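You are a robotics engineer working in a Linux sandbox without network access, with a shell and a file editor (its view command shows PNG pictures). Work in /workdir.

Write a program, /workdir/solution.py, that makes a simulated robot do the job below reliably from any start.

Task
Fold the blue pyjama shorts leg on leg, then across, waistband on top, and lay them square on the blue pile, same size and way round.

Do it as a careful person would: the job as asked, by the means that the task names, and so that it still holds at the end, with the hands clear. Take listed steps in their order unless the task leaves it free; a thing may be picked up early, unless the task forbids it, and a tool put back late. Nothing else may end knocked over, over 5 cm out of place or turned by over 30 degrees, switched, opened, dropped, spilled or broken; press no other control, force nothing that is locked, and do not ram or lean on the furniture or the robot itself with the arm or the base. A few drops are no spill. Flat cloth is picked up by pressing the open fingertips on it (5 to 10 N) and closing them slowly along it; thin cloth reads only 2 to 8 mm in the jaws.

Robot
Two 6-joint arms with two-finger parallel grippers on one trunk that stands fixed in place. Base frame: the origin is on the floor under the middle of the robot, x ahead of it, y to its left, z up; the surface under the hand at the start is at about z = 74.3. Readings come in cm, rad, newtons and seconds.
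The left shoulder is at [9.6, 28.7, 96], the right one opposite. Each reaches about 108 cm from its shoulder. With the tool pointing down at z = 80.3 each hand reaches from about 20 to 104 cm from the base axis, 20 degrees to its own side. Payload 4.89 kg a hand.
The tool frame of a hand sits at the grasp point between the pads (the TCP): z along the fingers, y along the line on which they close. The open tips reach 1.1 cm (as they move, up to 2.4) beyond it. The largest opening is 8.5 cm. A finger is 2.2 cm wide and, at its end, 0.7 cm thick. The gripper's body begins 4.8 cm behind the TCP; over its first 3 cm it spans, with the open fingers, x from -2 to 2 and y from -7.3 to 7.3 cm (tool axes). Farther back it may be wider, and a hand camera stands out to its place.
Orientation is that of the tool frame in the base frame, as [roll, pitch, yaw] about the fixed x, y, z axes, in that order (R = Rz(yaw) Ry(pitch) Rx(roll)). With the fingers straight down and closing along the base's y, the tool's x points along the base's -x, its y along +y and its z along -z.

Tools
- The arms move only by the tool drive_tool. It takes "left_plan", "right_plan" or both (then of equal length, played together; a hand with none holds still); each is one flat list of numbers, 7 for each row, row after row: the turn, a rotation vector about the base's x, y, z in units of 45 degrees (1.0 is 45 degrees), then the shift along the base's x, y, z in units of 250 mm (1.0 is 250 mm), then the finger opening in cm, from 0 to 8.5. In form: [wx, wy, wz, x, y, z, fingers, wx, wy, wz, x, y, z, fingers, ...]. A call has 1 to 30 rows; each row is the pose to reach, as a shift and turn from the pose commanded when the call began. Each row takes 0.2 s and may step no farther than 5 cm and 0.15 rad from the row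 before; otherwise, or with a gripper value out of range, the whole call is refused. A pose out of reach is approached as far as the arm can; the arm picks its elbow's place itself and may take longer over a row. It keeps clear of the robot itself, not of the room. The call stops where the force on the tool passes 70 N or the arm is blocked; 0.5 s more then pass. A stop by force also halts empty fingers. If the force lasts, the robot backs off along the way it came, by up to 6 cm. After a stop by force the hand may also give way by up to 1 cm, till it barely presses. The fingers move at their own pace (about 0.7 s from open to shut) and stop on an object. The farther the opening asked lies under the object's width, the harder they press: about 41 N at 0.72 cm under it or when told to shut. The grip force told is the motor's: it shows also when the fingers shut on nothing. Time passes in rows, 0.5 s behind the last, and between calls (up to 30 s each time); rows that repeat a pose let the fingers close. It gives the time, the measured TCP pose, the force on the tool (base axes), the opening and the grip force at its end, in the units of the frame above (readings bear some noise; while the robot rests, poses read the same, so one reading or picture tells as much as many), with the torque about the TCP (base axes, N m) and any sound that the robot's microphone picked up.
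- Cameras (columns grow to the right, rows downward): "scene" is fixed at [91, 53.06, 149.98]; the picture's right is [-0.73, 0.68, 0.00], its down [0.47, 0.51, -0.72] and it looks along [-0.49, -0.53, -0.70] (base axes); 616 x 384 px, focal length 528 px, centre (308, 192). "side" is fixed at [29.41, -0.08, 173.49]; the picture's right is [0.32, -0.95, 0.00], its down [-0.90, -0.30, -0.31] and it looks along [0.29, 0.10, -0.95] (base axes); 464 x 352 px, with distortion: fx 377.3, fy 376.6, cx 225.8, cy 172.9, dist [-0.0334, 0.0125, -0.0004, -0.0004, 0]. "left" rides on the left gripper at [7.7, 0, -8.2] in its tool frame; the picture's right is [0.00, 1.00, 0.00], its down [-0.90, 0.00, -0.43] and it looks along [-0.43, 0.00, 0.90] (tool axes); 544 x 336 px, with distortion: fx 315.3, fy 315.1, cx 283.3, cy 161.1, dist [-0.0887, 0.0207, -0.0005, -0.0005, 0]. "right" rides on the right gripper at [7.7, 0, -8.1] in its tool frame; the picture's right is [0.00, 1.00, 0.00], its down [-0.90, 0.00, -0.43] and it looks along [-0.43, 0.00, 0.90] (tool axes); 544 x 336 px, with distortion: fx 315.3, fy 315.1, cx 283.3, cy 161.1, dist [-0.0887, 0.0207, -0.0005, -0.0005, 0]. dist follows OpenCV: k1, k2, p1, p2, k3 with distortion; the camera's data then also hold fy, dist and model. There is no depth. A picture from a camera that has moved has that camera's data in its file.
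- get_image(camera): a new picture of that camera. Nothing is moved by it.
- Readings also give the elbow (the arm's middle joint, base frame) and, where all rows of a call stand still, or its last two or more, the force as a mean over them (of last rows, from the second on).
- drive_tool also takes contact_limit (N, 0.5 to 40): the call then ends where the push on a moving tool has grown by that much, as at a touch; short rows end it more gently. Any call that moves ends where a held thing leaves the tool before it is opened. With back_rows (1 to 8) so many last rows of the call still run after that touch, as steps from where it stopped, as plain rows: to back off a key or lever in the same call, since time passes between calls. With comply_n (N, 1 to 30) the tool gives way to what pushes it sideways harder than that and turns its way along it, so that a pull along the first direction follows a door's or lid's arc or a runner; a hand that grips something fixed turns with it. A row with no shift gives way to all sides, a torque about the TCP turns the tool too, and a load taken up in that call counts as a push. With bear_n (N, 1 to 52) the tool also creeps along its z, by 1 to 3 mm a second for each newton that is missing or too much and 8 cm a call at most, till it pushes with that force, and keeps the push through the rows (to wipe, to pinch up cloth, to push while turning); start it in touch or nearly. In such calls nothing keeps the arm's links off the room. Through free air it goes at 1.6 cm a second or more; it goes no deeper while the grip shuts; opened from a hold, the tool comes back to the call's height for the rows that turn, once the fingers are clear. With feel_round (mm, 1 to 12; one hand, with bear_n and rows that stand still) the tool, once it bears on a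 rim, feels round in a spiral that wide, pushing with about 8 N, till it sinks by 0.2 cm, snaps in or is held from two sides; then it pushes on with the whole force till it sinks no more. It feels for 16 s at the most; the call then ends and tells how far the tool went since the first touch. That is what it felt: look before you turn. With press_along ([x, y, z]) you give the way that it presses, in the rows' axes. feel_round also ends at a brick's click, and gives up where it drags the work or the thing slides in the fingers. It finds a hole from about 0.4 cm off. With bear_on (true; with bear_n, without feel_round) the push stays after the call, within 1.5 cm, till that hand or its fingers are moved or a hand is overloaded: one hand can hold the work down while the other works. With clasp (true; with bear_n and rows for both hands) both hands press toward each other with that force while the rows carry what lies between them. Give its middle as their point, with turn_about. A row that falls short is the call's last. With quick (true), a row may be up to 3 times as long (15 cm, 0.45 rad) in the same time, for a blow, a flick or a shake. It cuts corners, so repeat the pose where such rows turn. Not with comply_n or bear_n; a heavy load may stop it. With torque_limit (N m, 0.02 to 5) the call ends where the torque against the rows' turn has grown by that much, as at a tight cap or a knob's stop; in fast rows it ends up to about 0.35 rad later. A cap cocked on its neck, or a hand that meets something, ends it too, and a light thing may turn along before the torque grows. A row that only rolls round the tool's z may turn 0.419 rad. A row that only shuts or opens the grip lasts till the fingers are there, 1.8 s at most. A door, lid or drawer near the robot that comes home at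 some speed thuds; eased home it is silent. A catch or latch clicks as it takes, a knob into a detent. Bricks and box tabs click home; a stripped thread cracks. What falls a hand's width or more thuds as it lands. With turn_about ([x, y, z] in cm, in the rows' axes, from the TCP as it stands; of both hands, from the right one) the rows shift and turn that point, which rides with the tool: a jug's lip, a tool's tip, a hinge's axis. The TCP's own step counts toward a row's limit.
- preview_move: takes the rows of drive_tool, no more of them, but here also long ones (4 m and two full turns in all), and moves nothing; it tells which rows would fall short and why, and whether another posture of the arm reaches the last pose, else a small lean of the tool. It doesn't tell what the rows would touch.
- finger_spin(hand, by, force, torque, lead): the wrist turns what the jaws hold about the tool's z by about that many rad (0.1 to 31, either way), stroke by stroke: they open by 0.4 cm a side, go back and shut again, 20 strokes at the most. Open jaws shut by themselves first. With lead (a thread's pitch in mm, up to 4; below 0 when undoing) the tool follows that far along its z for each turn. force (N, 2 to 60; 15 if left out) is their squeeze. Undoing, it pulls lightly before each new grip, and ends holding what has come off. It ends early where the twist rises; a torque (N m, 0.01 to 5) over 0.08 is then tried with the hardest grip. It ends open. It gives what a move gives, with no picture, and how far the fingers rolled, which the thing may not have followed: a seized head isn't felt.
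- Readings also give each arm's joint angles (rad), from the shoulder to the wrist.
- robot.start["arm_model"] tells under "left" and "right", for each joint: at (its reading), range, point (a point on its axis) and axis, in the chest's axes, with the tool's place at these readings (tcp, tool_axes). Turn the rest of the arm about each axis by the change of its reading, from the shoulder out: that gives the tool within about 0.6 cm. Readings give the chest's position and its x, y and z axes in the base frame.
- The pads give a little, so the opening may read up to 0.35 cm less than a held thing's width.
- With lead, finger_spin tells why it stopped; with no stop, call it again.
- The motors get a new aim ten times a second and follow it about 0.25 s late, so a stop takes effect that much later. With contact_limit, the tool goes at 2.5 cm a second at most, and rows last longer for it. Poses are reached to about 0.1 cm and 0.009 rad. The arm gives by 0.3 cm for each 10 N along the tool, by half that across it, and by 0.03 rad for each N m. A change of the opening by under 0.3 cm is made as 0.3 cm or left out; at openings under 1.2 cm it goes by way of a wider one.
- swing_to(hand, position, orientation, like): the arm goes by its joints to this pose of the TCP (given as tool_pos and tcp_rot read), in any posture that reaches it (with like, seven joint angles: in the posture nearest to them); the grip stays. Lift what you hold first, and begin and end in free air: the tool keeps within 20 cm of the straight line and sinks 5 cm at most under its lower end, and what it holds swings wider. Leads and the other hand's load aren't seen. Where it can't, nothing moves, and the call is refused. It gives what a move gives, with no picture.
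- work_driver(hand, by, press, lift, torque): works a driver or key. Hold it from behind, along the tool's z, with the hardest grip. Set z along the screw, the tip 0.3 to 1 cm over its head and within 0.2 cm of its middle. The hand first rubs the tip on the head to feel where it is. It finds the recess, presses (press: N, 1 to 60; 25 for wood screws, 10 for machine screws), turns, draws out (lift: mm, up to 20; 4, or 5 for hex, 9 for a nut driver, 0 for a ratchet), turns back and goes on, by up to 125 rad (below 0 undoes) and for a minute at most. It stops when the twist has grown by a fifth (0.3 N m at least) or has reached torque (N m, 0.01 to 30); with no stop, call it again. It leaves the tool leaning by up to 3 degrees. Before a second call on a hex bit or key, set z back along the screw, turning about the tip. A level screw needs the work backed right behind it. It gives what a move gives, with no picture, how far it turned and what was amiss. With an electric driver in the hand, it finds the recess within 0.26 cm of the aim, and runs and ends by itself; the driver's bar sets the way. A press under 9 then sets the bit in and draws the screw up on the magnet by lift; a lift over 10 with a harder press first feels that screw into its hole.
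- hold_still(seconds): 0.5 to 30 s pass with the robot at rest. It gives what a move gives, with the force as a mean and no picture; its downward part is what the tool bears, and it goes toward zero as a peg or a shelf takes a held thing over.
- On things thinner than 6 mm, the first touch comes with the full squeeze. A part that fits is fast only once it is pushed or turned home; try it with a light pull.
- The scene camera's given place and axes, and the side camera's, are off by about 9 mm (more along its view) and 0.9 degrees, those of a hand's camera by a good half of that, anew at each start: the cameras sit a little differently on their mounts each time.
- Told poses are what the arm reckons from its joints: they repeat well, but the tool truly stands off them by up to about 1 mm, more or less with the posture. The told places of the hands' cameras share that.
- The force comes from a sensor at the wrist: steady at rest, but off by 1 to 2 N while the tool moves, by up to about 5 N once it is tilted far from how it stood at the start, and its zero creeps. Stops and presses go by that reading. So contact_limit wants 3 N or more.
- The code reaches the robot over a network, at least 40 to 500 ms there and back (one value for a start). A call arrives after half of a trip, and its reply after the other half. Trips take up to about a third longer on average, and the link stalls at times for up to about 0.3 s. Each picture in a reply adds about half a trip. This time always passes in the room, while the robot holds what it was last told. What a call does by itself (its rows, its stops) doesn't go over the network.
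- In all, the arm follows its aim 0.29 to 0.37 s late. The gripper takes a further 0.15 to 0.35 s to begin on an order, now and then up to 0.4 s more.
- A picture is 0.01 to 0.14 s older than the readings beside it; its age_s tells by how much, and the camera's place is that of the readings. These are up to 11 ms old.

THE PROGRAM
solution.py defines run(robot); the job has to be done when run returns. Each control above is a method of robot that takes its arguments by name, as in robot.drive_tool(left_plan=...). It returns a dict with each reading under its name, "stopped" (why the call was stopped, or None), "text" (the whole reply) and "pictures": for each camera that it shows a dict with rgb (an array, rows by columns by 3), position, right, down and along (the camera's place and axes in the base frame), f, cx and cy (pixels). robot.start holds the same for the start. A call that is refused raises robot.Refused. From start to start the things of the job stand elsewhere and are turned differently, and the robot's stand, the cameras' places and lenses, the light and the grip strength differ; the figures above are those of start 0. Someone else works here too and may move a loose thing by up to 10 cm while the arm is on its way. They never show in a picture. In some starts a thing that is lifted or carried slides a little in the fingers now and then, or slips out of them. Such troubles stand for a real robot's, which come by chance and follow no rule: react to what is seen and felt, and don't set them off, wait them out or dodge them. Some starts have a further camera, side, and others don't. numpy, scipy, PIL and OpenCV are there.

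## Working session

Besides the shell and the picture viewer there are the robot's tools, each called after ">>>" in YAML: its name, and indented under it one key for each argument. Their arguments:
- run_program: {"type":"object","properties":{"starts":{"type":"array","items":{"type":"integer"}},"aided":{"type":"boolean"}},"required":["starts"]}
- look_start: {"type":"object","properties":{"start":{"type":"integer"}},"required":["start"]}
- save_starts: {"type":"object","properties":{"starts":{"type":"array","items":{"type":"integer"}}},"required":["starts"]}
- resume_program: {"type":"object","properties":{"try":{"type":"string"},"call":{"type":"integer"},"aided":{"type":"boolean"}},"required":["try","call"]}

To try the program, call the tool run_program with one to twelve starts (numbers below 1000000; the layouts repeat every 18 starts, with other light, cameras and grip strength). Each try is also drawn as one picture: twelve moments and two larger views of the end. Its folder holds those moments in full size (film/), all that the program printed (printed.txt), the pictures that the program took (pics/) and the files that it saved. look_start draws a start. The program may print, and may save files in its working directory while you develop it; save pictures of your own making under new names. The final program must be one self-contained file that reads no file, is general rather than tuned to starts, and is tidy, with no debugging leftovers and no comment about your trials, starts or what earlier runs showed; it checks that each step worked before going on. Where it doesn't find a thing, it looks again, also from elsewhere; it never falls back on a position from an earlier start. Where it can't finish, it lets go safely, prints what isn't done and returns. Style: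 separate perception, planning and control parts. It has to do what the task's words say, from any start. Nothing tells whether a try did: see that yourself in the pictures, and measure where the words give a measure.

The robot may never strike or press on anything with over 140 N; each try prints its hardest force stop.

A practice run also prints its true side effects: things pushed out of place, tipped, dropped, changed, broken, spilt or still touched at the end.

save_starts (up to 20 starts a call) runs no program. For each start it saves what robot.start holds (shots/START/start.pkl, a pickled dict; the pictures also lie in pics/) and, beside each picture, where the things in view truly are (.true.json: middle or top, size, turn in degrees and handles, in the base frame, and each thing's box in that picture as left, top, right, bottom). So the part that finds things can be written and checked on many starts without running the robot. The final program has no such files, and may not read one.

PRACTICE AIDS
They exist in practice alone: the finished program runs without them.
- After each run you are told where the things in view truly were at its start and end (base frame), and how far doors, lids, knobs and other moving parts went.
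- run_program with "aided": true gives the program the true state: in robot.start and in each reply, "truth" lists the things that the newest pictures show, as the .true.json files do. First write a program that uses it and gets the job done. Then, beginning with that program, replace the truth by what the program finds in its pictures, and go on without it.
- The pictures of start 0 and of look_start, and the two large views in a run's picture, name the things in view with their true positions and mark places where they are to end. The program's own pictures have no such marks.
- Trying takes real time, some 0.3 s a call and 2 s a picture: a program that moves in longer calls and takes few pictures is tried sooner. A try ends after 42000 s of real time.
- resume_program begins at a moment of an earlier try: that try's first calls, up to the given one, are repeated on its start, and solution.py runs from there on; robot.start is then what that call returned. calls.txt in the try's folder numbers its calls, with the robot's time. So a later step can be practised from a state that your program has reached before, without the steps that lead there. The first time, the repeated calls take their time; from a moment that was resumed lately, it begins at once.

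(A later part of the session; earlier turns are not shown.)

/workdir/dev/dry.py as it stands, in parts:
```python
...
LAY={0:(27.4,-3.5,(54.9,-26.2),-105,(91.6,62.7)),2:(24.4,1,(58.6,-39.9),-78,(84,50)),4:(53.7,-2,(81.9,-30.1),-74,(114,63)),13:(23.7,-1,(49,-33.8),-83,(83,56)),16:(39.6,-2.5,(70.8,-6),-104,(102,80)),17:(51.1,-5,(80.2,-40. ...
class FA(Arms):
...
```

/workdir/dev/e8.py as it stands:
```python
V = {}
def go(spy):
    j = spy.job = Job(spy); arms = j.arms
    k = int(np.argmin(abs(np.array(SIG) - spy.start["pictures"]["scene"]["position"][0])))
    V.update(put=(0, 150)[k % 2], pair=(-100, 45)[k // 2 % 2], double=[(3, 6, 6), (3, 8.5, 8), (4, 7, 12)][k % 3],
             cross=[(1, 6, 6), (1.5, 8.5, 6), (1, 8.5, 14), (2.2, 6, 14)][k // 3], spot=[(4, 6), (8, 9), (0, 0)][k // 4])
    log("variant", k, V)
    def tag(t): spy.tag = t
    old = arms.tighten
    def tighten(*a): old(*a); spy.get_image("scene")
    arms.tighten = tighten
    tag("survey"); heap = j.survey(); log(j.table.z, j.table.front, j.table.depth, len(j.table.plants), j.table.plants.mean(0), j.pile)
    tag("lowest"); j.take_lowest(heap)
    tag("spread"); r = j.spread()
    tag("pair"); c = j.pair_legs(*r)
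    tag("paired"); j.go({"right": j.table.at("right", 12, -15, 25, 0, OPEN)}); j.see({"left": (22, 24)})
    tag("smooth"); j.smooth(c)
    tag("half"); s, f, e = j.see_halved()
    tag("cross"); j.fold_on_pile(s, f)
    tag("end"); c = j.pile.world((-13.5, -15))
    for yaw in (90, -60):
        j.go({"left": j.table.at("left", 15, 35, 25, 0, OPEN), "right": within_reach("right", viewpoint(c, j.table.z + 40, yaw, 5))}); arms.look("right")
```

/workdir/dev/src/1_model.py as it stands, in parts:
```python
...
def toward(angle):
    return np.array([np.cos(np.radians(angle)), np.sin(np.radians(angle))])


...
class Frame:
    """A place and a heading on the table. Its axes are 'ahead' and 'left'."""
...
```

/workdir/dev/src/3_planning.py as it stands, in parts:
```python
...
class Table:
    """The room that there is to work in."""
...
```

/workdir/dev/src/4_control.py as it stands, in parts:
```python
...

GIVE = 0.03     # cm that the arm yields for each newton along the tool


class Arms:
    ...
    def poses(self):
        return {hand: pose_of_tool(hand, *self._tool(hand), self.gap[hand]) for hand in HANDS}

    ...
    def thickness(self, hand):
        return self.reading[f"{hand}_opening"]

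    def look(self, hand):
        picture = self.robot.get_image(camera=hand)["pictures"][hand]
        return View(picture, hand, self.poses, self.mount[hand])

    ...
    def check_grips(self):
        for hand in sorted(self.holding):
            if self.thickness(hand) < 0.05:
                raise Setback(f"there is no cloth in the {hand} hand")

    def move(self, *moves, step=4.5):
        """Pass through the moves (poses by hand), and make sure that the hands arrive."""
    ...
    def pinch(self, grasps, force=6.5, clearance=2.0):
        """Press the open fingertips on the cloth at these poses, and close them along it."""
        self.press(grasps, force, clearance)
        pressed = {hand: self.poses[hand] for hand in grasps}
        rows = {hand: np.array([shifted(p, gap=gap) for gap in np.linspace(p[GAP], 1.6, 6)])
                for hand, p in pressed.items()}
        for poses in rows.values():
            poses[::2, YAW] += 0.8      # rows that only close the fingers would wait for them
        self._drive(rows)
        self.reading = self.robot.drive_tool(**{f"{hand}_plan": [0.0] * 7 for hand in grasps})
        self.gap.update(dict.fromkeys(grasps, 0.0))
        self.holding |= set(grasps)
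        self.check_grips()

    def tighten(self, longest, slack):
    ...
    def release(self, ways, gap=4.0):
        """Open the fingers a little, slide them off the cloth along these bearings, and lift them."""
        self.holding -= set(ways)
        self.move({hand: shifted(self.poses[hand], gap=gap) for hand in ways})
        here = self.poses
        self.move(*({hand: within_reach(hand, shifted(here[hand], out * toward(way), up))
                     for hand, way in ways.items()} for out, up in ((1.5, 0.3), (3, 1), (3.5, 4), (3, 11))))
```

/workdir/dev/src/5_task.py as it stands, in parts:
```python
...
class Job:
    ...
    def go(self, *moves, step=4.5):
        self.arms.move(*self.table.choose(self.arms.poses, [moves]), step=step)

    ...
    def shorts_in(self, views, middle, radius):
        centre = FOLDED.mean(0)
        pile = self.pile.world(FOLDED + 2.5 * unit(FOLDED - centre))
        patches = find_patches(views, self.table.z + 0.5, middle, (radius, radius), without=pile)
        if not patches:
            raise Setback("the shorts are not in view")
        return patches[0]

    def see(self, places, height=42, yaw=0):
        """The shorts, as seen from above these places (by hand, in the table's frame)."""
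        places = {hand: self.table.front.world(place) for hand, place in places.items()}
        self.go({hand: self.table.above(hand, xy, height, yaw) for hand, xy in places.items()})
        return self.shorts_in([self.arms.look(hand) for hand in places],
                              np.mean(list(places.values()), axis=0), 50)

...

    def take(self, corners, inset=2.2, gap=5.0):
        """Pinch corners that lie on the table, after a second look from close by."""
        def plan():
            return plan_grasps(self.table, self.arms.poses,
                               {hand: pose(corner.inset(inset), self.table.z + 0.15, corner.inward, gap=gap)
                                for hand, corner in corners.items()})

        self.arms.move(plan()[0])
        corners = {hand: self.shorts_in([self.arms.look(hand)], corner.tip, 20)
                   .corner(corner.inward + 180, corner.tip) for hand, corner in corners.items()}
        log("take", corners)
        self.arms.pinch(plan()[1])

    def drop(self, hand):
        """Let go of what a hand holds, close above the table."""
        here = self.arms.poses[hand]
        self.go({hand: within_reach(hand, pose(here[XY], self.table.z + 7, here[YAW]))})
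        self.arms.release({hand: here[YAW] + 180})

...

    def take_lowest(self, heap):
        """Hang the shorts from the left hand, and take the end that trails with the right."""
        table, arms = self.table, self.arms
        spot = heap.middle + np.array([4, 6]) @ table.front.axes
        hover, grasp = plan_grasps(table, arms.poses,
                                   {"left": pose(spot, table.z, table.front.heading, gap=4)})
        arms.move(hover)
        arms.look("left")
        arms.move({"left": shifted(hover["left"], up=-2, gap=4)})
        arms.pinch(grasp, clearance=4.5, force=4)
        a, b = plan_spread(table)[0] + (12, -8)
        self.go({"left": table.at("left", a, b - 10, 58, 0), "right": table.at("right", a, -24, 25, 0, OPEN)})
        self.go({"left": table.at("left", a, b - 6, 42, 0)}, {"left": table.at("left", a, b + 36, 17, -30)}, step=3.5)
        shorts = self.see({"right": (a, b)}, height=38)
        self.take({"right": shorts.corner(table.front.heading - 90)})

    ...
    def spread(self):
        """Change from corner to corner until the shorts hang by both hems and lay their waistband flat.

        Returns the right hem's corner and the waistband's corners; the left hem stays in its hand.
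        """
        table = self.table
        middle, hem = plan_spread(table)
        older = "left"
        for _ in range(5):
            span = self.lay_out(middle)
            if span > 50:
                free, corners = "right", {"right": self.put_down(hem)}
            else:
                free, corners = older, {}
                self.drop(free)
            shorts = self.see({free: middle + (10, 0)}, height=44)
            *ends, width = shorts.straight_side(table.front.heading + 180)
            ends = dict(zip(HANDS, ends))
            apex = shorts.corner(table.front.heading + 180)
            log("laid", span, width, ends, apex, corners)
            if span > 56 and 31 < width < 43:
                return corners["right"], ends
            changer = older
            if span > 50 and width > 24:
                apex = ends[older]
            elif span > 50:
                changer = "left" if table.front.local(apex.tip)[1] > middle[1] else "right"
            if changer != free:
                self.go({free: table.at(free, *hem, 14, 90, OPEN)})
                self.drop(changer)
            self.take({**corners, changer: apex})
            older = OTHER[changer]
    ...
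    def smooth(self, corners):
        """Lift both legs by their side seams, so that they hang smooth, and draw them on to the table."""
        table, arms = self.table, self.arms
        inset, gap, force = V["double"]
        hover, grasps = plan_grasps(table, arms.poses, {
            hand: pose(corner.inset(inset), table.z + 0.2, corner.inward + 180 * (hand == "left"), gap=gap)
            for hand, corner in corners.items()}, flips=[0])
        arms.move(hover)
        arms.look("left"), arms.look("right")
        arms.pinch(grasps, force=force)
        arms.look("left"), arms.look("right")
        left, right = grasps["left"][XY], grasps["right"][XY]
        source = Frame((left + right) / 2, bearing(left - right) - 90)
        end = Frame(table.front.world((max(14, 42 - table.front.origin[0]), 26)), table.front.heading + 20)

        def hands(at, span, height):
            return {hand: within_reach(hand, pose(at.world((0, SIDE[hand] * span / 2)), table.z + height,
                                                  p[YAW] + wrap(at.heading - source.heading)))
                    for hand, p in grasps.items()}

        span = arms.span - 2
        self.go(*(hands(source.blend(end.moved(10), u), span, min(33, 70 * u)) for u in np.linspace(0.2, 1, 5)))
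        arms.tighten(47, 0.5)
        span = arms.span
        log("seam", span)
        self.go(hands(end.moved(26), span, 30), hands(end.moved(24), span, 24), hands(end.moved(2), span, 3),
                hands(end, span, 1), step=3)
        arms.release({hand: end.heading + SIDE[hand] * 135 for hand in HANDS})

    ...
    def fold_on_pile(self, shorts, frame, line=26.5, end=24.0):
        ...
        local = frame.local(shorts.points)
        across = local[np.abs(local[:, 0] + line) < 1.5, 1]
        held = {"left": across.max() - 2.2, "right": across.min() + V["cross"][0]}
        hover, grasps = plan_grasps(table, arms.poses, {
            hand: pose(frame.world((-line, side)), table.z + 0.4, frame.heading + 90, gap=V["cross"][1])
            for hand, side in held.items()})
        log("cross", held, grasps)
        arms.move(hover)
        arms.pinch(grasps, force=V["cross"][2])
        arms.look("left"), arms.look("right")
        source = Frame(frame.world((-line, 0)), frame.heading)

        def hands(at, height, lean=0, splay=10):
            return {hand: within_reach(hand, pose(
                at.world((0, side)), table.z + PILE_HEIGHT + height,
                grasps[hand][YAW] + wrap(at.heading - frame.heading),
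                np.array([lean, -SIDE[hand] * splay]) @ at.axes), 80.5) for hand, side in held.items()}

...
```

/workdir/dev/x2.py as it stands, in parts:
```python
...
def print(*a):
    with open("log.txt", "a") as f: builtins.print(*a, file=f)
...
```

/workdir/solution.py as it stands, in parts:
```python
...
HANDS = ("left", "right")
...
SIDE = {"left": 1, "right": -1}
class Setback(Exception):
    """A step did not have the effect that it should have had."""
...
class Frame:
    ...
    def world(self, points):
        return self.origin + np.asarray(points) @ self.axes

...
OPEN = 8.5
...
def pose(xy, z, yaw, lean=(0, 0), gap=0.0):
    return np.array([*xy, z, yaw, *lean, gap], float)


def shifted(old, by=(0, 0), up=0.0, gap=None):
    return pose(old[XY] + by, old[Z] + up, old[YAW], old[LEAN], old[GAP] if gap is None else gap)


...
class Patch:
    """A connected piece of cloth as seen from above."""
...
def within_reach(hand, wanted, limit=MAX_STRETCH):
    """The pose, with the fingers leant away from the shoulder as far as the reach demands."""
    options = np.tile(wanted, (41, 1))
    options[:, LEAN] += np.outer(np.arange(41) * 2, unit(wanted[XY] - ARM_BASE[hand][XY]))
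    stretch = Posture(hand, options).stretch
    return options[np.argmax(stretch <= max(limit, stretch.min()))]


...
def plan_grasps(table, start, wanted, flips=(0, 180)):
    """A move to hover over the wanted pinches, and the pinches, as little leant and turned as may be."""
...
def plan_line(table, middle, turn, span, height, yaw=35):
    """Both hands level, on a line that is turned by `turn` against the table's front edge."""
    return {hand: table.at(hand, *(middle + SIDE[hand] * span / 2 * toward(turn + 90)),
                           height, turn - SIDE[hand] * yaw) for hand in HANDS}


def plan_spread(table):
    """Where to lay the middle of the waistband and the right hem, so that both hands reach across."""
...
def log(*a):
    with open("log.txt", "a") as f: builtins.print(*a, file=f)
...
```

```bash
cd /workdir/dev && cat dry.py why.py lg.py raw.py lib2.py; ls /workdir /workdir/runs 2>/dev/null | head -80
```

```text
# kinematic dry run: fake robot + fake perception, on measured layouts
from lib2 import *
import builtins; builtins.log=lambda *a: None
LAY={0:(27.4,-3.5,(54.9,-26.2),-105,(91.6,62.7)),2:(24.4,1,(58.6,-39.9),-78,(84,50)),4:(53.7,-2,(81.9,-30.1),-74,(114,63)),13:(23.7,-1,(49,-33.8),-83,(83,56)),16:(39.6,-2.5,(70.8,-6),-104,(102,80)),17:(51.1,-5,(80.2,-40.3),-98,(116,48)),6:(44.7,-2,(74.6,-47.4),-77,(106,55)),12:(50.3,5,(81.1,-31.4),-84,(104,63)),14:(28.3,6,(63.7,-37.6),-60,(82,60)),7:(26.4,-5.5,(45.2,-29.6),-98,(91,60)),1:(29.2,-3,(59.5,-31.2),-112,(92,58))}
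class FA(Arms):
    def __init__(s): s.P={'left':pose((55,30),105,0,gap=8.5),'right':pose((55,-30),105,0,gap=8.5)}; s.holding=set(); s.t=0; s.taut=0; s.robot=s; s.gap={}
    def get_image(s,**k): pass
    def drive_tool(s,**k):
        for h in k: s.P[h[:-5]][GAP]=0
    poses=property(lambda s:{h:p.copy() for h,p in s.P.items()})
    def _drive(s,rows,**k):
        for h,r in rows.items():
            t,a=tool_frame(np.vstack([s.P[h],r])); assert distance(t[1:],t[:-1]).max()<5 and Rotation.from_matrix(a[1:]@a[:-1].transpose(0,2,1)).magnitude().max()<.15
            st=Posture(h,r).stretch.max()
            if st>81.2: print('  STRETCH',h,st,s.tag)
            s.P[h]=pose_of_tool(h,*tool_frame(r[-1]),r[-1,GAP])
        s.t+=len(r)*.2+.7
    def thickness(s,h): return .4
    def look(s,h): s.t+=.4
    def push(s,h): return max(0,(74.3-s.P[h][Z])/.03)
    def feel(s,m):
        for h in m: s.P[h][Z]=74.3
    def tighten(s,longest,slack):
        l,r=s.P.values(); w=unit(l[XY]-r[XY]); d=min(longest,s.taut.pop(0))-s.span
        s.move({h:shifted(p,SIDE[h]*w*d/2) for h,p in s.P.items()},step=.5)
def setup(n):
    x,hd,pc,yaw,pl=LAY[n]; j=Job.__new__(Job); j.arms=FA(); j.pile=Frame(np.array(pc),yaw+90); j.pile.origin=j.pile.world((13.5,15.3))
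    f=Frame(x*toward(hd),hd); f.origin=f.world((0,f.local(j.pile.world(FOLDED))[:,1].max()+.7))
    j.table=Table(74,f,71,np.array([pl+5*toward(a) for a in range(0,360,20)])); j.Q=[]
    class P:
        def straight_side(s,o): l,r=s.corner(o-45),s.corner(o+45); return l,r,distance(l.tip,r.tip)
        def corner(s,outward,near=None):
            if near is not None: return Corner(near,wrap(outward+180),90)
            return Corner(f.world(j.Q.pop(0)),wrap(outward+180),90)
    j.shorts_in=lambda *a:P()
    return j,f
if __name__=='__main__':
  for n,v in product(LAY,(1,)):
    builtins.V=dict(put=(0,150)[v],pair=(-100,45)[v],spot=(4,6),double=(3,6,6),cross=(1.5,6,6))
    j,f=setup(n); a=j.arms; m,hem=plan_spread(j.table)
    try:
        a.tag='lowest'; j.Q=[m+(16,-3)]; j.take_lowest(Patch(f.world([[20,24]]),None,True))
        a.tag='spread'; a.taut=[38,54,61,55,61,63,43]; W=[m+(0,19),m+(0,-19),m]
        j.Q=[m+(12,15)]*3+W+[m+(5,-10)]*3+W+[m+(5,10)]*3+W; r=j.spread()
        a.tag='pair'; c=j.pair_legs(*r)
        a.tag='smooth'; j.smooth(c)
        a.tag='see'; j.see({"left": (22, 42), "right": (28, 12)})
        G=Frame(np.zeros(2),f.heading-83); G.origin=f.world((14,26))-G.world((-23,-22))
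        pts=grid((-30,-27.2),(-20,0),.2).reshape(-1,2)
        a.tag='cross'; j.fold_on_pile(Patch(G.world(pts),None,True),G); print(n,'ok',round(a.t),m,hem)
    except Setback as e:
        import traceback; print(n,v,a.tag,e,m,hem,len(a.taut or []),[t.line[:40] for t in traceback.extract_tb(e.__traceback__)][1:3])
import dry
from dry import *
import lib2
N=sum([[n]*k for n,k in (('upper',9),('elbow',4),('fore',9),('w1',4),('w2',4),('tool',5),('knuck',4),('cam',2))],[])
old=Table.choose
def choose(s,start,options):
    options=list(options)
    try: return old(s,start,options)
    except Setback:
        moves=max(options,key=lambda m:s.margin(start,m))
        rows=interpolate(start,[{**start,**moves[0]},*moves[1:]],6); l,r=[Posture(h,rows[h]) for h in HANDS]
        ap=distance(l.balls[:,:,None],r.balls[:,None])-l.radii[:,None]-r.radii; i,a,b=np.unravel_index(ap.argmin(),ap.shape)
        print('   margin',round(s.margin(start,moves),1),'apart',ap.min((1,2)).round(),N[a],N[b],'stretch',l.stretch.max().round(1),r.stretch.max().round(1),'roll',abs(l.roll).max().round(),abs(r.roll).max().round(),'low',[round((x.balls[...,2]-x.radii).min()-s.z,1) for x in (l,r)]); print('     ',*moves[-1].values())
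        raise
Table.choose=choose
exec(open('dry.py').read().split("if __name__=='__main__':")[1].replace('\n  ','\n'))
# lg.py run [starts] : compact digest of each log
import sys,glob,re
for d in sorted(glob.glob(f'/workdir/runs/{sys.argv[1]}_*'),key=lambda d:int(d.split('start')[1].split('_')[0])):
    s=d.split('start')[1]
    if sys.argv[2:] and s not in sys.argv[2:]: continue
    out=[]; L=open(d+'/log.txt').read().split('\n'); t=0
    for l in L:
        if m:=re.match(r'\d+ t=(\d+)',l): t=m.group(1)
        if l.startswith('variant'): out.append('v'+l.split()[1])
        elif re.search(r'pinch n=1 ',l): out.append(l.split()[0]+':'+','.join(h+w+'/'+g for h,w,g in re.findall(r'\| (\w) .*? w([-\d.]+) g(\d+)',l)))
        elif l.startswith(('span','seam')): out.append('%s%.0f'%(l[:4],float(l.split()[1])))
        elif l.startswith('laid'): out.append('wd%.0f'%float(l.split()[2]))
        elif l.startswith('#'): out.append(l)
        elif re.match(r'  File.*, in (?!run|go|choose)',l): out.append('<'+l.split()[-1])
        elif 'Setback:' in l or 'Error' in l: out.append(l.split(':',1)[-1][:40])
    print(s,f't={t}',*out)
# raw.py run starts regex cols scale
from lib2 import *
import re
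run,starts,pat,cols,sc=sys.argv[1],sys.argv[2].split(','),sys.argv[3],int(sys.argv[4]),float(sys.argv[5]); ims=[]
if starts==['all']: starts=sorted((d.split('start')[1] for d in glob.glob(f'/workdir/runs/{run}_*')),key=lambda x:int(x.split('_')[0]))
for s in starts:
    for f in files(run,s,'*'):
        if not re.search(pat,os.path.basename(f)): continue
        r=pickle.load(open(f,'rb')); h,p=list(r['pictures'].items())[0]; o=p['rgb'].astype(float)
        o=np.ascontiguousarray(np.clip(o*245/np.percentile(o,97).clip(150),0,255).astype(np.uint8)[:,:,::-1])
        if h in HANDS:
            v=load(f)
            for t in r.get('truth') or []:
                if 'own_corners' in t:
                    for i,c in enumerate(t['own_corners']+[t['neck']]): cv2.circle(o,tuple(int(x) for x in v.project(np.array(c))),5,[(0,0,255),(255,0,255),(0,255,0),(255,255,0),(0,255,255)][i],2)
            o=o[::-1,::-1]
        ims.append(label(cv2.resize(o,(int(544*sc),int(336*sc)),interpolation=cv2.INTER_AREA),s+' '+os.path.basename(f)[1:-4]))
sheet(ims,cols)
import sys,glob,pickle,time,os; sys.path.insert(0,'/workdir/dev')
exec(''.join(open(f).read() for f in sorted(glob.glob('/workdir/dev/src/[1-5]*.py'))))
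np.set_printoptions(precision=2,suppress=True,linewidth=200)
def load(f,mount=None):
    r=pickle.load(open(f,'rb')); h,p=list(r['pictures'].items())[0]
    v=View(p,h,r['poses'],r['mount'] if mount is None else mount); v.r=r; v.hand=h; return v
def files(run,s,pat): return sorted(glob.glob(f'/workdir/runs/{run}_start{s}/r*_{pat}.pkl'))
def top(v,places,z,mask=False):
    im=v.rgb*(0.5+0.5*v.clear[...,None]) if mask else v.rgb
    return np.ascontiguousarray(np.clip(v.sample(im,places,z)*255,0,255).astype(np.uint8)[::-1,::-1,::-1])
def sheet(ims,cols,f='/workdir/dev/m.jpg'):
    ims=list(ims)
    while len(ims)%cols: ims.append(ims[0]*0)
    cv2.imwrite(f,np.vstack([np.hstack(ims[i:i+cols]) for i in range(0,len(ims),cols)]),[1,92])
def label(im,t): cv2.putText(im,str(t),(4,14),0,0.5,(0,0,220),1); return im
/workdir:
dev
pics
runs
shots
solution.py
start0

/workdir/runs:
002_start0
003_start0
004_start0
004_start1
004_start10
004_start7
006_start105
006_start123
006_start141
006_start15
006_start159
006_start177
006_start195
006_start213
006_start33
006_start51
006_start69
006_start87
007_start1
007_start11
007_start12
007_start13
007_start14
007_start16
007_start17
007_start2
007_start4
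007_start6
007_start7
007_start9
008_start0
008_start13
008_start16
008_start17
008_start2
008_start4
009_start0
009_start16
009_start4
010_start0
010_start1
010_start12
010_start13
010_start14
010_start15
010_start16
010_start17
010_start2
010_start4
010_start6
010_start7
```

View /workdir/start0/pics/000_scene.png

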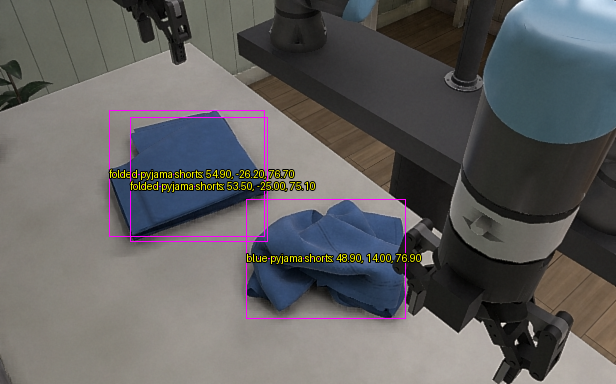

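```bash
cd /workdir/dev && python - <<'E'
import re
s=open('dry.py').read()
s=re.sub(r"LAY=\{.*\n", """LAY={0:((27.1,-6.3),-3.5,(93.8,65.6),(71.8,-14.6),-14.5),1:((28.7,-10.8),-3,(94.9,60.4),(77.8,-22),-22.4),2:((24.9,-23.9),1,(85.5,54.8),(68.3,-22),12),4:((53.3,-10.5),-2,(116.3,65.6),(90.6,-11.6),15.4),6:((43.6,-28),-2,(106.6,46.3),(84.3,-29.3),12.8),7:((25.6,-11.6),-5.5,(95.4,61.5),(60.6,-16.2),-8.3),12:((51.9,-18),5,(105.3,60.3),(93,-14.7),5.2),13:((23.5,-16.4),-0.5,(86,62.6),(60.4,-16.8),7),14:((30.7,-21.3),6,(84.3,59.1),(67.7,-17.5),29.7),15:((37.1,-20.9),1.5,(97,61.3),(73.4,-19.6),15.7),16:((40.2,13.9),-2.5,(104.3,86),(87.6,5.8),-13.8),17:((49.7,-20.2),-5.5,(117.7,53),(95.7,-26.9),-8.4)}
""",s)
a=s.index("    x,hd,pc,yaw,pl=LAY[n]"); b=s.index("    class P:")
s=s[:a]+"""    o,hd,pl,pc,yaw=LAY[n]; j=Job.__new__(Job); j.arms=FA(); j.pile=Frame(np.array(pc),yaw); f=Frame(np.array(o),hd)
    j.table=Table(74,f,71,np.array([pl+9*toward(a) for a in range(0,360,20)])); j.Q=[]
"""+s[b:]
open('dry.py','w').write(s)
s=open('src/5_task.py').read()
s=s.replace("width > 24","width > 28").replace("for _ in range(5):\n            span","for _ in range(6):\n            span")
open('src/5_task.py','w').write(s)
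E
time python why.py
```

```text
0 ok 275 [ 9.9 34. ] [52.   10.79]
1 ok 274 [ 8.3 34. ] [50.4  10.79]
2 ok 274 [12. 34.] [54.1  10.79]
4 ok 287 [ 3. 30.] [41.14  7.35]
6 ok 280 [ 3. 34.] [45.5 16.5]
7 ok 273 [11.4 34. ] [53.5  10.79]
12 ok 283 [ 3. 34.] [45.28 12.21]
13 ok 274 [12. 34.] [54.1  10.79]
14 ok 275 [ 6.3 34. ] [48.4  10.79]
15 ok 274 [ 3. 34.] [45.1  10.79]
16 ok 294 [ 3. 22.] [43.4   7.22]
17 ok 289 [ 3. 34.] [44.88 23.62]
real	0m21.023s
user	0m21.101s
sys	0m0.052s
```

```bash
cd /workdir/dev && python - <<'E'
s=open('src/4_control.py').read()
s=s.replace('''        """Press the open fingertips on the cloth at these poses, and close them along it."""
''','''        """Press the open fingertips on the cloth and close them along it; returns the hands that missed."""
''')
s=s.replace('''        self.holding |= set(grasps)
        self.check_grips()
''','''        missed = [hand for hand in grasps if self.thickness(hand) < EMPTY]
        self.holding |= set(grasps) - set(missed)
        if missed:
            self.move({hand: shifted(self.poses[hand], up=4) for hand in missed})
        return missed
''')
s=s.replace("self.thickness(hand) < 0.05","self.thickness(hand) < EMPTY")
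s=s.replace("GIVE = 0.03     # cm that the arm yields for each newton along the tool\n","GIVE = 0.03     # cm that the arm yields for each newton along the tool\nEMPTY = 0.05    # shut jaws that read less hold nothing\n")
open('src/4_control.py','w').write(s)

s=open('src/5_task.py').read()
a=s.index("    def take(self, corners"); b=s.index("    def drop(self")
s=s[:a]+'''    def take(self, corners):
        """Pinch corners that lie on the table, after a second look from close by."""
        def plan():
            return plan_grasps(self.table, self.arms.poses,
                               {hand: pose(corner.inset(inset), self.table.z + 0.15, corner.inward, gap=5)
                                for hand, corner in corners.items()})

        for inset in (2.2, 3.0, 4.0):
            self.arms.move(plan()[0])
            corners = {hand: self.shorts_in([self.arms.look(hand)], corner.tip, 20)
                       .corner(corner.inward + 180, corner.tip) for hand, corner in corners.items()}
            log("take", corners)
            corners = {hand: corners[hand] for hand in self.arms.pinch(plan()[1])}
            if not corners:
                return
        raise Setback("a corner would not be pinched")

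    def let_go(self):
        """Put down whatever is held in the middle of the free room."""
        table, arms = self.table, self.arms
        arms.holding.clear()
        middle = plan_spread(table)[0] + (18, 0)
        span = np.clip(arms.span - 3, 26, 40)
        arms.move({hand: within_reach(hand, shifted(p, up=max(0, table.z + 22 - p[Z])))
                   for hand, p in arms.poses.items()})
        self.go(plan_line(table, middle, 0, span, 45), plan_line(table, middle + (10, 0), 0, span, 10))
        arms.release({hand: table.front.heading + 90 * SIDE[hand] for hand in HANDS}, gap=OPEN)
        return self.see({"left": middle + (0, 16), "right": middle - (0, 16)})

'''+s[b:]
a=s.index("    def take_lowest(self"); b=s.index("        a, b = plan_spread(table)[0] + (12, -8)")
s=s[:a]+'''    def take_heap(self, heap):
        """Pinch the top of the heap with the left hand."""
        table, arms = self.table, self.arms
        for offset in ((4, 6), (3, 4), (0, 0)):
            spot = heap.middle + offset @ table.front.axes
            hover, grasp = plan_grasps(table, arms.poses, {"left": pose(spot, table.z, table.front.heading, gap=4)})
            arms.move(hover, {"left": shifted(hover["left"], up=-2, gap=4)})
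            if not arms.pinch(grasp, clearance=4.5, force=4):
                return
        raise Setback("the heap would not be pinched")

    def take_lowest(self):
        """Hang the shorts from the left hand, and take the end that trails with the right."""
        table = self.table
'''+s[b:]
s=s.replace('''        arms.pinch(grasps, force=force)
''','''        if arms.pinch(grasps, force=force):
            raise Setback("the paired corners were missed")
''').replace('''        arms.pinch(grasps, force=V["cross"][2])
''','''        if arms.pinch(grasps, force=V["cross"][2]):
            raise Setback("the line of the cross fold was missed")
''')
open('src/5_task.py','w').write(s)

s=open('dry.py').read()
s=s.replace("j.take_lowest(Patch(f.world([[20,24]]),None,True))","j.take_heap(Patch(f.world([[20,24]]),None,True)); j.take_lowest()")
s=s.replace("print(n,'ok'","a.tag='letgo'; j.let_go(); print(n,'ok'")
open('dry.py','w').write(s)

s=open('e8.py').read()
s=s.replace("put=(0, 150)[k % 2], pair=(-100, 45)[k // 2 % 2]","pair=45").replace(", spot=[(4, 6), (8, 9), (0, 0)][k // 4]","")
s=s.replace('''    tag("lowest"); j.take_lowest(heap)
    tag("spread"); r = j.spread()
''','''    try:
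        tag("lowest"); j.take_heap(heap); j.take_lowest()
        tag("spread"); r = j.spread()
    except Setback:
        log(traceback.format_exc())
        if arms.reading["t"] > 220: raise
        tag("again"); s = j.let_go(); j.take({"left": s.corner(j.table.front.heading + 110)}); j.take_lowest()
        tag("spread"); r = j.spread()
''')
open('e8.py','w').write(s)
E
python why.py && python mk.py e8.py 0 2 4 6 7 12 13 14 16 17 1 15 && python -m pyflakes ../solution.py 2>&1 | head
```

```text
0 ok 286 [ 9.9 34. ] [52.   10.79]
1 ok 285 [ 8.3 34. ] [50.4  10.79]
2 ok 286 [12. 34.] [54.1  10.79]
4 ok 299 [ 3. 30.] [41.14  7.35]
6 ok 293 [ 3. 34.] [45.5 16.5]
7 ok 284 [11.4 34. ] [53.5  10.79]
12 ok 294 [ 3. 34.] [45.28 12.21]
13 ok 285 [12. 34.] [54.1  10.79]
14 ok 287 [ 6.3 34. ] [48.4  10.79]
15 ok 285 [ 3. 34.] [45.1  10.79]
16 ok 305 [ 3. 22.] [43.4   7.22]
17 ok 300 [ 3. 34.] [44.88 23.62]
python3.13: No module named pyflakes
```

>>> run_program:
  starts: [0,2,4,6,7,12,13,14,16,17,1,15]
  aided: true

```text
start 0: the program ran to its end; ended at 246 s after 140 calls; force stops 0; side effects: none; picture: runs/011_start0/film.png
truly, at the start (base frame, cm): blue pyjama shorts middle [48.9, 14.0, 76.9], its own corners (two of the hem, then the upper outer ends) [[50.7, 21.9, 74.4], [53.6, 4.5, 74.4], [48.3, 15.0, 76.4], [51.1, 16.3, 77.1]], the middle of its top edge [52.1, 21.6, 76.7], 21% lying open; folded pyjama shorts middle [54.9, -26.2, 76.7], turned -105.0 degrees; folded pyjama shorts middle [53.5, -25.0, 75.1], turned -107.0 degrees; snake plant middle [91.6, 62.7, 99.3], turned -82.0 degrees
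truly, at the end (base frame, cm): blue pyjama shorts middle [57.7, -21.6, 78.8], its own corners (two of the hem, then the upper outer ends) [[57.3, -40.3, 79.7], [67.5, -2.4, 75.4], [56.2, -5.1, 78.9], [66.1, -34.6, 77.6]], the middle of its top edge [66.1, -21.3, 79.6], 34% lying open; folded pyjama shorts middle [54.9, -26.2, 76.7], turned -105.0 degrees; folded pyjama shorts middle [53.5, -25.0, 75.1], turned -107.0 degrees

start 2: the program ran to its end; ended at 279 s after 138 calls; force stops 0; side effects: pyjama shorts is still touched; picture: runs/011_start2/film.png
truly, at the start (base frame, cm): blue pyjama shorts middle [44.9, -0.8, 75.9], its own corners (two of the hem, then the upper outer ends) [[47.2, 7.0, 73.5], [49.1, -10.6, 73.5], [44.4, 0.2, 75.4], [47.3, 1.4, 76.1]], the middle of its top edge [48.5, 6.6, 75.8], 21% lying open; folded pyjama shorts middle [58.6, -39.9, 75.7], turned -78.0 degrees; folded pyjama shorts middle [57.0, -39.7, 74.1], turned -80.0 degrees
truly, at the end (base frame, cm): blue pyjama shorts middle [55.9, -35.6, 78.9], its own corners (two of the hem, then the upper outer ends) [[63.0, -49.8, 76.7], [60.6, -43.4, 76.9], [64.4, -29.8, 82.1], [71.3, -34.2, 76.5]], the middle of its top edge [64.1, -21.7, 77.1], 26% lying open; folded pyjama shorts middle [58.6, -39.9, 75.7], turned -78.0 degrees; folded pyjama shorts middle [57.0, -39.7, 74.1], turned -80.0 degrees
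Setback('the left hand fell short (None)')

start 4: the program ran to its end; ended at 258 s after 144 calls; force stops 0; side effects: none; picture: runs/011_start4/film.png
truly, at the start (base frame, cm): blue pyjama shorts middle [72.8, 13.1, 76.6], its own corners (two of the hem, then the upper outer ends) [[75.2, 20.8, 74.1], [76.9, 3.3, 74.1], [72.3, 14.1, 76.1], [75.2, 15.3, 76.8]], the middle of its top edge [76.5, 20.5, 76.4], 21% lying open; folded pyjama shorts middle [81.9, -30.1, 76.4], turned -74.0 degrees
truly, at the end (base frame, cm): blue pyjama shorts middle [78.2, -25.1, 79.4], its own corners (two of the hem, then the upper outer ends) [[85.2, -37.7, 77.4], [85.2, -22.6, 77.4], [84.1, -17.8, 81.3], [93.9, -28.5, 77.3]], the middle of its top edge [90.0, -14.6, 77.9], 25% lying open; folded pyjama shorts middle [81.9, -30.1, 76.4], turned -74.0 degrees; folded pyjama shorts middle [79.8, -29.6, 74.8], turned -77.0 degrees; succulent middle [112.3, -56.0, 79.2], turned -104.0 degrees

start 6: the program ran to its end; ended at 251 s after 144 calls; force stops 0; side effects: none; picture: runs/011_start6/film.png
truly, at the start (base frame, cm): blue pyjama shorts middle [67.6, -5.0, 75.7], its own corners (two of the hem, then the upper outer ends) [[71.8, 1.9, 73.2], [69.1, -15.5, 73.2], [67.3, -3.8, 75.1], [70.5, -3.5, 75.8]], the middle of its top edge [73.0, 1.2, 75.5], 21% lying open; folded pyjama shorts middle [74.6, -47.4, 75.5], turned -77.0 degrees; folded pyjama shorts middle [72.6, -47.0, 73.8], turned -80.0 degrees
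truly, at the end (base frame, cm): blue pyjama shorts middle [71.7, -41.6, 78.4], its own corners (two of the hem, then the upper outer ends) [[83.3, -36.6, 76.4], [75.3, -58.8, 77.0], [82.0, -37.4, 82.6], [86.5, -32.6, 76.5]], the middle of its top edge [80.3, -28.5, 76.6], 26% lying open; folded pyjama shorts middle [74.5, -47.4, 75.5], turned -77.0 degrees; folded pyjama shorts middle [72.6, -47.0, 73.8], turned -80.0 degrees; succulent middle [101.3, -75.1, 78.3], turned -105.0 degrees

start 7: the program ran to its end; ended at 288 s after 143 calls; force stops 0; side effects: none; picture: runs/011_start7/film.png
truly, at the start (base frame, cm): blue pyjama shorts middle [48.3, 8.0, 77.1], its own corners (two of the hem, then the upper outer ends) [[50.1, 15.9, 74.6], [53.0, -1.5, 74.6], [47.6, 9.1, 76.6], [50.5, 10.4, 77.3]], the middle of its top edge [51.4, 15.6, 76.9], 21% lying open; folded pyjama shorts middle [45.2, -29.6, 76.9], turned -98.0 degrees; folded pyjama shorts middle [43.2, -29.2, 75.2], turned -101.0 degrees
truly, at the end (base frame, cm): blue pyjama shorts middle [41.5, -24.7, 80.0], its own corners (two of the hem, then the upper outer ends) [[42.5, -39.9, 78.0], [44.4, -34.7, 78.0], [53.3, -21.0, 79.8], [54.7, -32.5, 78.2]], the middle of its top edge [56.6, -17.7, 77.9], 24% lying open; folded pyjama shorts middle [45.2, -29.6, 76.9], turned -98.0 degrees; folded pyjama shorts middle [43.2, -29.2, 75.2], turned -101.0 degrees

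start 12: the program ran to its end; ended at 240 s after 132 calls; force stops 0; side effects: pyjama shorts is still touched; picture: runs/011_start12/film.png
truly, at the start (base frame, cm): blue pyjama shorts middle [72.2, 4.9, 76.2], its own corners (two of the hem, then the upper outer ends) [[76.2, 11.9, 73.7], [73.9, -5.6, 73.7], [71.9, 6.0, 75.7], [75.0, 6.4, 76.4]], the middle of its top edge [77.4, 11.2, 76.0], 21% lying open; folded pyjama shorts middle [81.1, -31.4, 76.0], turned -84.0 degrees; folded pyjama shorts middle [79.2, -31.8, 74.4], turned -87.0 degrees
truly, at the end (base frame, cm): blue pyjama shorts middle [65.5, 11.8, 75.5], its own corners (two of the hem, then the upper outer ends) [[58.4, 27.5, 75.1], [65.0, 31.7, 76.9], [77.3, -1.2, 75.4], [68.2, -8.8, 74.4]], the middle of its top edge [77.1, -4.2, 73.8], 26% lying open; folded pyjama shorts middle [79.2, -31.8, 74.4], turned -87.0 degrees; folded pyjama shorts middle [81.1, -31.4, 76.0], turned -84.0 degrees
Setback('the arms have no room for the next move')

start 13: the program ran to its end; ended at 237 s after 141 calls; force stops 0; side effects: none; picture: runs/011_start13/film.png
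truly, at the start (base frame, cm): blue pyjama shorts middle [43.0, 5.4, 75.8], its own corners (two of the hem, then the upper outer ends) [[45.9, 13.0, 73.3], [46.4, -4.6, 73.3], [42.6, 6.5, 75.3], [45.6, 7.4, 76.0]], the middle of its top edge [47.2, 12.5, 75.6], 21% lying open; folded pyjama shorts middle [49.0, -33.8, 75.6], turned -83.0 degrees; folded pyjama shorts middle [47.2, -33.7, 73.9], turned -86.0 degrees
truly, at the end (base frame, cm): blue pyjama shorts middle [44.7, -32.6, 78.5], its own corners (two of the hem, then the upper outer ends) [[52.3, -45.6, 76.5], [47.4, -36.8, 76.5], [57.2, -27.2, 79.0], [61.0, -34.4, 77.2]], the middle of its top edge [57.1, -24.0, 76.7], 27% lying open; folded pyjama shorts middle [49.0, -33.8, 75.6], turned -83.0 degrees; folded pyjama shorts middle [47.2, -33.7, 73.9], turned -86.0 degrees

start 14: the program ran to its end; ended at 238 s after 141 calls; force stops 0; side effects: none; picture: runs/011_start14/film.png
truly, at the start (base frame, cm): blue pyjama shorts middle [53.2, 1.9, 76.6], its own corners (two of the hem, then the upper outer ends) [[55.8, 9.6, 74.1], [57.0, -8.0, 74.2], [52.7, 3.0, 76.1], [55.7, 4.0, 76.8]], the middle of its top edge [57.1, 9.2, 76.5], 21% lying open; folded pyjama shorts middle [63.7, -37.6, 76.4], turned -60.0 degrees; folded pyjama shorts middle [61.0, -37.2, 74.8], turned -63.0 degrees
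truly, at the end (base frame, cm): blue pyjama shorts middle [57.4, -36.9, 78.9], its own corners (two of the hem, then the upper outer ends) [[68.9, -42.6, 77.4], [66.8, -48.1, 78.0], [68.4, -27.9, 82.0], [73.6, -31.5, 78.6]], the middle of its top edge [65.0, -20.4, 77.4], 27% lying open; folded pyjama shorts middle [63.7, -37.6, 76.4], turned -60.0 degrees; folded pyjama shorts middle [61.0, -37.2, 74.8], turned -63.0 degrees

start 16: the program ran to its end; ended at 174 s after 84 calls; force stops 0; side effects: pyjama shorts is still touched; picture: runs/011_start16/film.png
truly, at the start (base frame, cm): blue pyjama shorts middle [60.5, 29.6, 76.2], its own corners (two of the hem, then the upper outer ends) [[63.9, 36.9, 73.7], [63.2, 19.3, 73.7], [60.1, 30.7, 75.7], [63.2, 31.4, 76.4]], the middle of its top edge [65.2, 36.3, 76.0], 21% lying open; folded pyjama shorts middle [70.8, -6.0, 76.0], turned -104.0 degrees; folded pyjama shorts middle [69.5, -4.8, 74.3], turned -106.0 degrees
truly, at the end (base frame, cm): blue pyjama shorts middle [67.6, 36.9, 76.5], its own corners (two of the hem, then the upper outer ends) [[72.4, 61.9, 93.2], [87.5, 14.7, 75.9], [48.8, 22.0, 73.9], [52.8, 56.3, 74.2]], the middle of its top edge [48.4, 38.7, 73.8], 53% lying open; snake plant middle [102.9, 83.7, 98.6], turned -80.0 degrees
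Setback('the arms have no room for the next move')

start 17: the program ran to its end; ended at 223 s after 132 calls; force stops 0; side effects: pyjama shorts is still touched; picture: runs/011_start17/film.png
truly, at the start (base frame, cm): blue pyjama shorts middle [74.1, 1.3, 76.8], its own corners (two of the hem, then the upper outer ends) [[78.1, 8.3, 74.3], [75.7, -9.2, 74.3], [73.8, 2.4, 76.2], [76.9, 2.9, 76.9]], the middle of its top edge [79.3, 7.6, 76.6], 21% lying open; folded pyjama shorts middle [80.2, -40.3, 76.6], turned -98.0 degrees; folded pyjama shorts middle [78.2, -39.8, 74.9], turned -101.0 degrees
truly, at the end (base frame, cm): blue pyjama shorts middle [84.5, 15.5, 81.0], its own corners (two of the hem, then the upper outer ends) [[89.1, 34.0, 74.3], [82.5, 2.7, 77.0], [79.7, -0.9, 81.0], [84.9, 28.7, 93.0]], the middle of its top edge [80.8, 16.7, 88.5], 20% lying open; snake plant middle [116.8, 51.5, 99.1], turned -83.0 degrees
Setback('the arms have no room for the next move')

start 1: the program ran to its end; ended at 252 s after 128 calls; force stops 0; side effects: pyjama shorts is still touched; picture: runs/011_start1/film.png
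truly, at the start (base frame, cm): blue pyjama shorts middle [50.6, 8.8, 77.1], its own corners (two of the hem, then the upper outer ends) [[52.7, 16.6, 74.6], [55.0, -0.9, 74.6], [50.0, 9.8, 76.6], [52.9, 11.0, 77.3]], the middle of its top edge [54.0, 16.2, 76.9], 21% lying open; folded pyjama shorts middle [59.5, -31.2, 76.9], turned -112.0 degrees; folded pyjama shorts middle [58.8, -29.5, 75.2], turned -115.0 degrees
truly, at the end (base frame, cm): blue pyjama shorts middle [48.7, 14.4, 77.9], its own corners (two of the hem, then the upper outer ends) [[38.4, 34.9, 75.7], [44.9, 30.0, 77.1], [50.7, -3.8, 77.4], [46.1, -4.2, 77.7]], the middle of its top edge [56.6, -3.1, 74.6], 34% lying open
Setback('there is no cloth in the right hand')

start 15: the program ran to its end; ended at 214 s after 135 calls; force stops 0; side effects: pyjama shorts is still touched; picture: runs/011_start15/film.png
truly, at the start (base frame, cm): blue pyjama shorts middle [56.0, 6.6, 76.9], its own corners (two of the hem, then the upper outer ends) [[60.3, 13.4, 74.5], [57.4, -3.9, 74.5], [55.8, 7.7, 76.4], [58.9, 8.1, 77.1]], the middle of its top edge [61.5, 12.7, 76.8], 21% lying open; folded pyjama shorts middle [64.6, -38.2, 76.7], turned -74.0 degrees; folded pyjama shorts middle [62.6, -37.9, 75.1], turned -76.0 degrees
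truly, at the end (base frame, cm): blue pyjama shorts middle [78.0, -29.2, 98.0], its own corners (two of the hem, then the upper outer ends) [[78.0, -43.4, 88.7], [71.2, -37.9, 85.2], [83.8, -22.0, 90.9], [81.9, -34.8, 83.7]], the middle of its top edge [80.5, -21.0, 83.4], 11% lying open; folded pyjama shorts middle [64.6, -38.2, 76.7], turned -74.0 degrees; folded pyjama shorts middle [62.6, -37.9, 75.1], turned -76.0 degrees
Setback('the arms have no room for the next move')
```

```bash
cd /workdir/dev && python lg.py 011 && ls ../runs/011_start0 | tr '\n' ' ' && python raw.py 011 all 'paired' 3 0.9
```

```text
0 t=246 v0 43:l0.48/40 55:r0.37/40 span41 wd16 72:l0.69/17 span59 wd38 91:r0.71/6 106:l0.71/20,r0.6/28 seam41 127:l0.44/7,r0.39/41
1 t=252 v10 41:l0.35/35 53:r0.27/31 span41 wd12 70:l0.32/91 span59 wd37 89:r0.35/90 105:l0.49/91,r0.68/31 seam36 125:l0.51/62,r0.11/90 <fold_on_pile <move <check_grips  there is no cloth in the right hand
2 t=279 v1 45:l0.36/72 57:r0.29/72 span42 wd16 75:l0.36/72 span59 wd37 94:r0.36/72 111:l0.77/71,r0.72/39 seam34 130:l0.48/15,r0.19/73 <fold_on_pile <release <move  the left hand fell short (None)
4 t=258 v2 41:l0.39/94 53:r0.29/43 span41 wd14 71:l0.29/14 span59 wd37 91:r0.39/94 108:l0.44/95,r0.81/85 seam36 130:l0.65/20,r0.31/94
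6 t=250 v3 42:l0.17/83 54:r0.32/83 span43 wd11 72:l0.32/83 span59 wd32 91:r0.49/20 108:l0.67/40,r0.64/19 seam38 130:l0.64/37,r0.17/83
7 t=287 v4 41:l0.22/68 54:r0.22/17 span41 wd12 72:l0.33/68 span59 wd33 91:r0.59/12 108:l0.7/48,r0.63/26 seam34 130:l0.7/40,r0.33/68
12 t=239 v5 43:l0.16/85 55:r0.28/85 span44 wd10 73:l0.32/32 span59 wd33 93:r0.53/13 109:l0.55/51,r0.64/36 seam26 130:l0.37/12,r0.28/19 <fold_on_pile  the arms have no room for the next move
13 t=237 v6 43:l0.39/54 55:r0.31/53 span43 wd16 73:l0.43/53 span59 wd37 91:r0.27/53 107:l0.35/53,r0.7/8 seam40 128:l0.86/38,r0.31/53
14 t=238 v7 43:l0.31/3 55:r0.59/17 span43 wd12 73:l0.43/20 span59 wd37 92:r0.47/34 108:l0.59/25,r0.78/25 seam38 128:l0.84/34,r0.81/33
15 t=214 v11 44:l0.2/56 57:r0.32/23 span44 wd8 74:l0.29/55 span59 wd37 93:r0.43/55 110:l0.56/41,r0.72/46 seam37 131:l0.68/42,r0.4/18 <fold_on_pile  the arms have no room for the next move
16 t=174 v8 43:l0.6/10 55:r0.28/15 span42 wd18 73:l0.64/8 span59 wd37 <pair_legs <take <plan <plan_grasps  the arms have no room for the next move
17 t=223 v9 42:l0.2/75 54:r0.24/75 span43 wd9 72:l0.36/15 span59 <spread <put_down <shorts_in  the shorts are not in view 95:l0.44/17 105:r0.84/68 span43 wd27 122:l0.56/53 span28 wd16 <spread <put_down <shorts_in  the shorts are not in view <spread <take <plan <plan_grasps  the arms have no room for the next move
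calls.txt film film.png log.txt pics printed.txt r002_left_survey.pkl r003_right_survey.pkl r005_left_survey.pkl r006_right_survey.pkl r008_left_survey.pkl r009_right_survey.pkl r016_left_survey.pkl r017_right_survey.pkl r019_left_survey.pkl r020_right_survey.pkl r023_left_survey.pkl r024_right_survey.pkl r026_left_survey.pkl r027_right_survey.pkl r029_left_survey.pkl r030_right_survey.pkl r033_left_survey.pkl r034_right_survey.pkl r047_right_lowest.pkl r049_right_lowest.pkl r059_scene_spread.pkl r065_left_spread.pkl r067_left_spread.pkl r075_scene_spread.pkl r080_right_spread.pkl r082_right_spread.pkl r084_right_pair.pkl r098_left_paired.pkl r100_left_smooth.pkl r101_right_smooth.pkl r107_left_smooth.pkl r108_right_smooth.pkl r112_scene_smooth.pkl r118_left_half.pkl r119_right_half.pkl r128_left_cross.pkl r129_right_cross.pkl r131_scene_cross.pkl r133_right_cross.pkl r137_right_end.pkl r140_right_end.pkl solution.py text.txt 
```

View /workdir/dev/m.jpg

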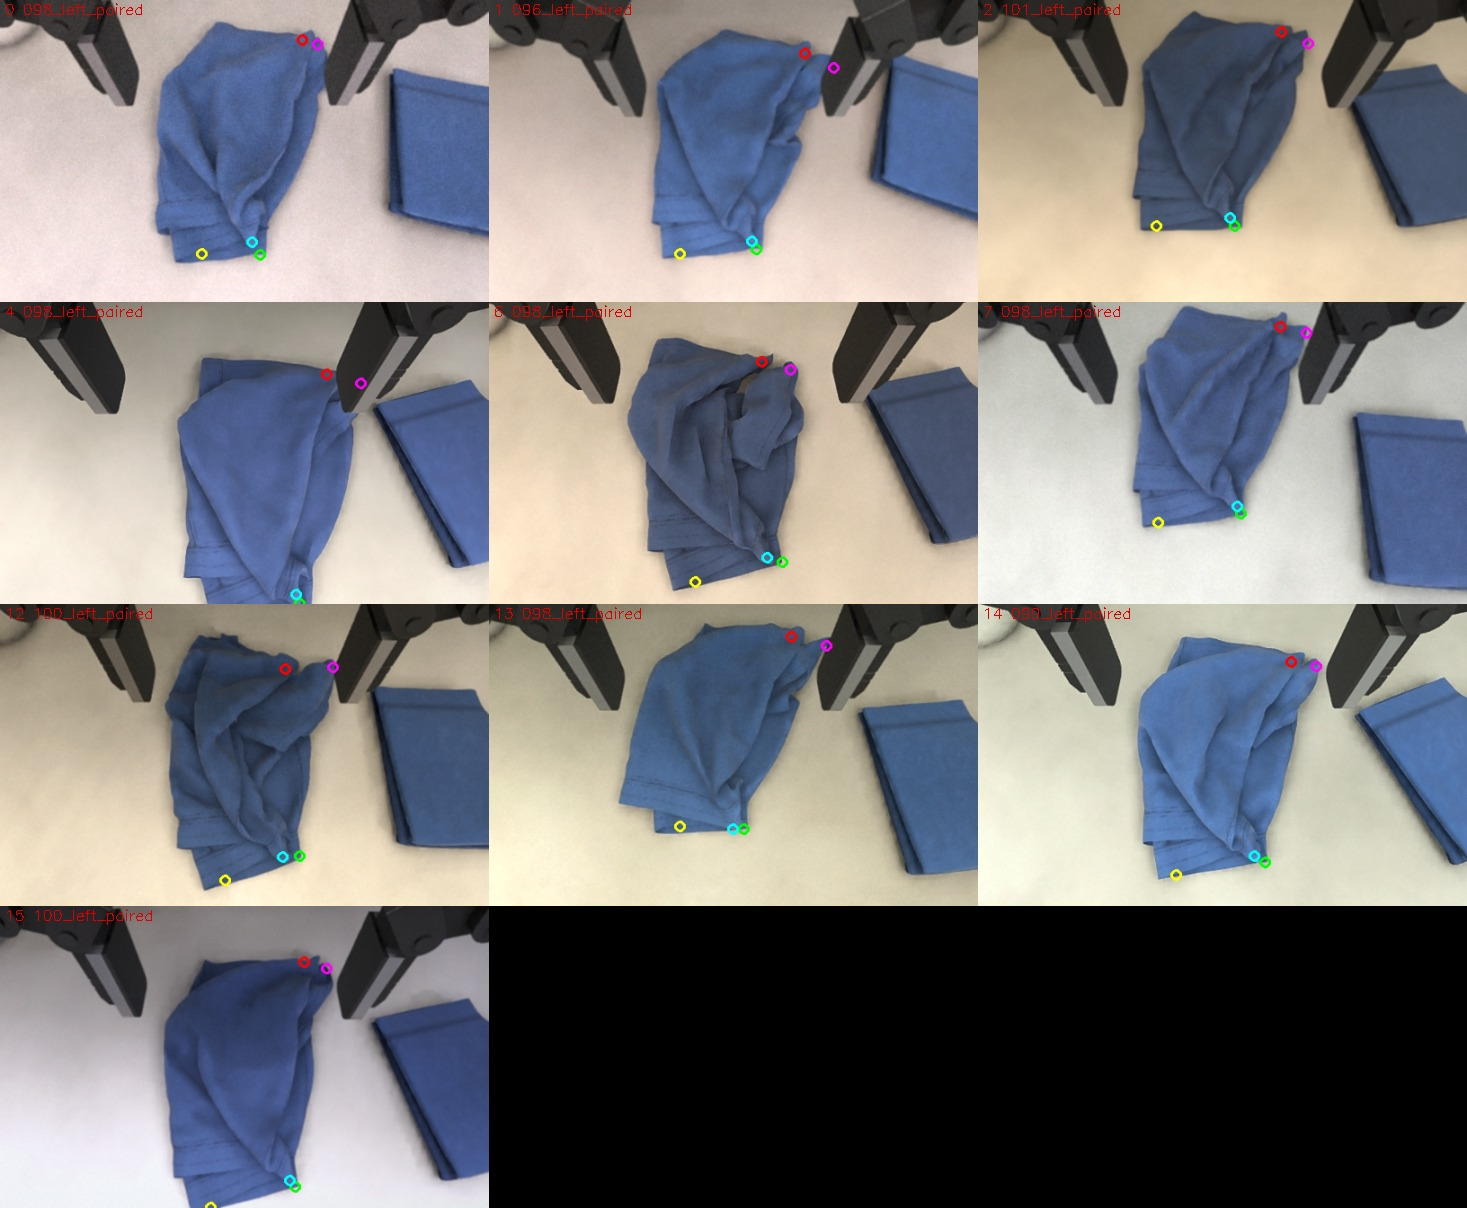

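```bash
cd /workdir/dev && python raw.py 011 all 'scene_smooth' 3 0.9 && cp m.jpg m1.jpg && python raw.py 011 all 'left_half' 3 0.9
```

```text
(no output)
```

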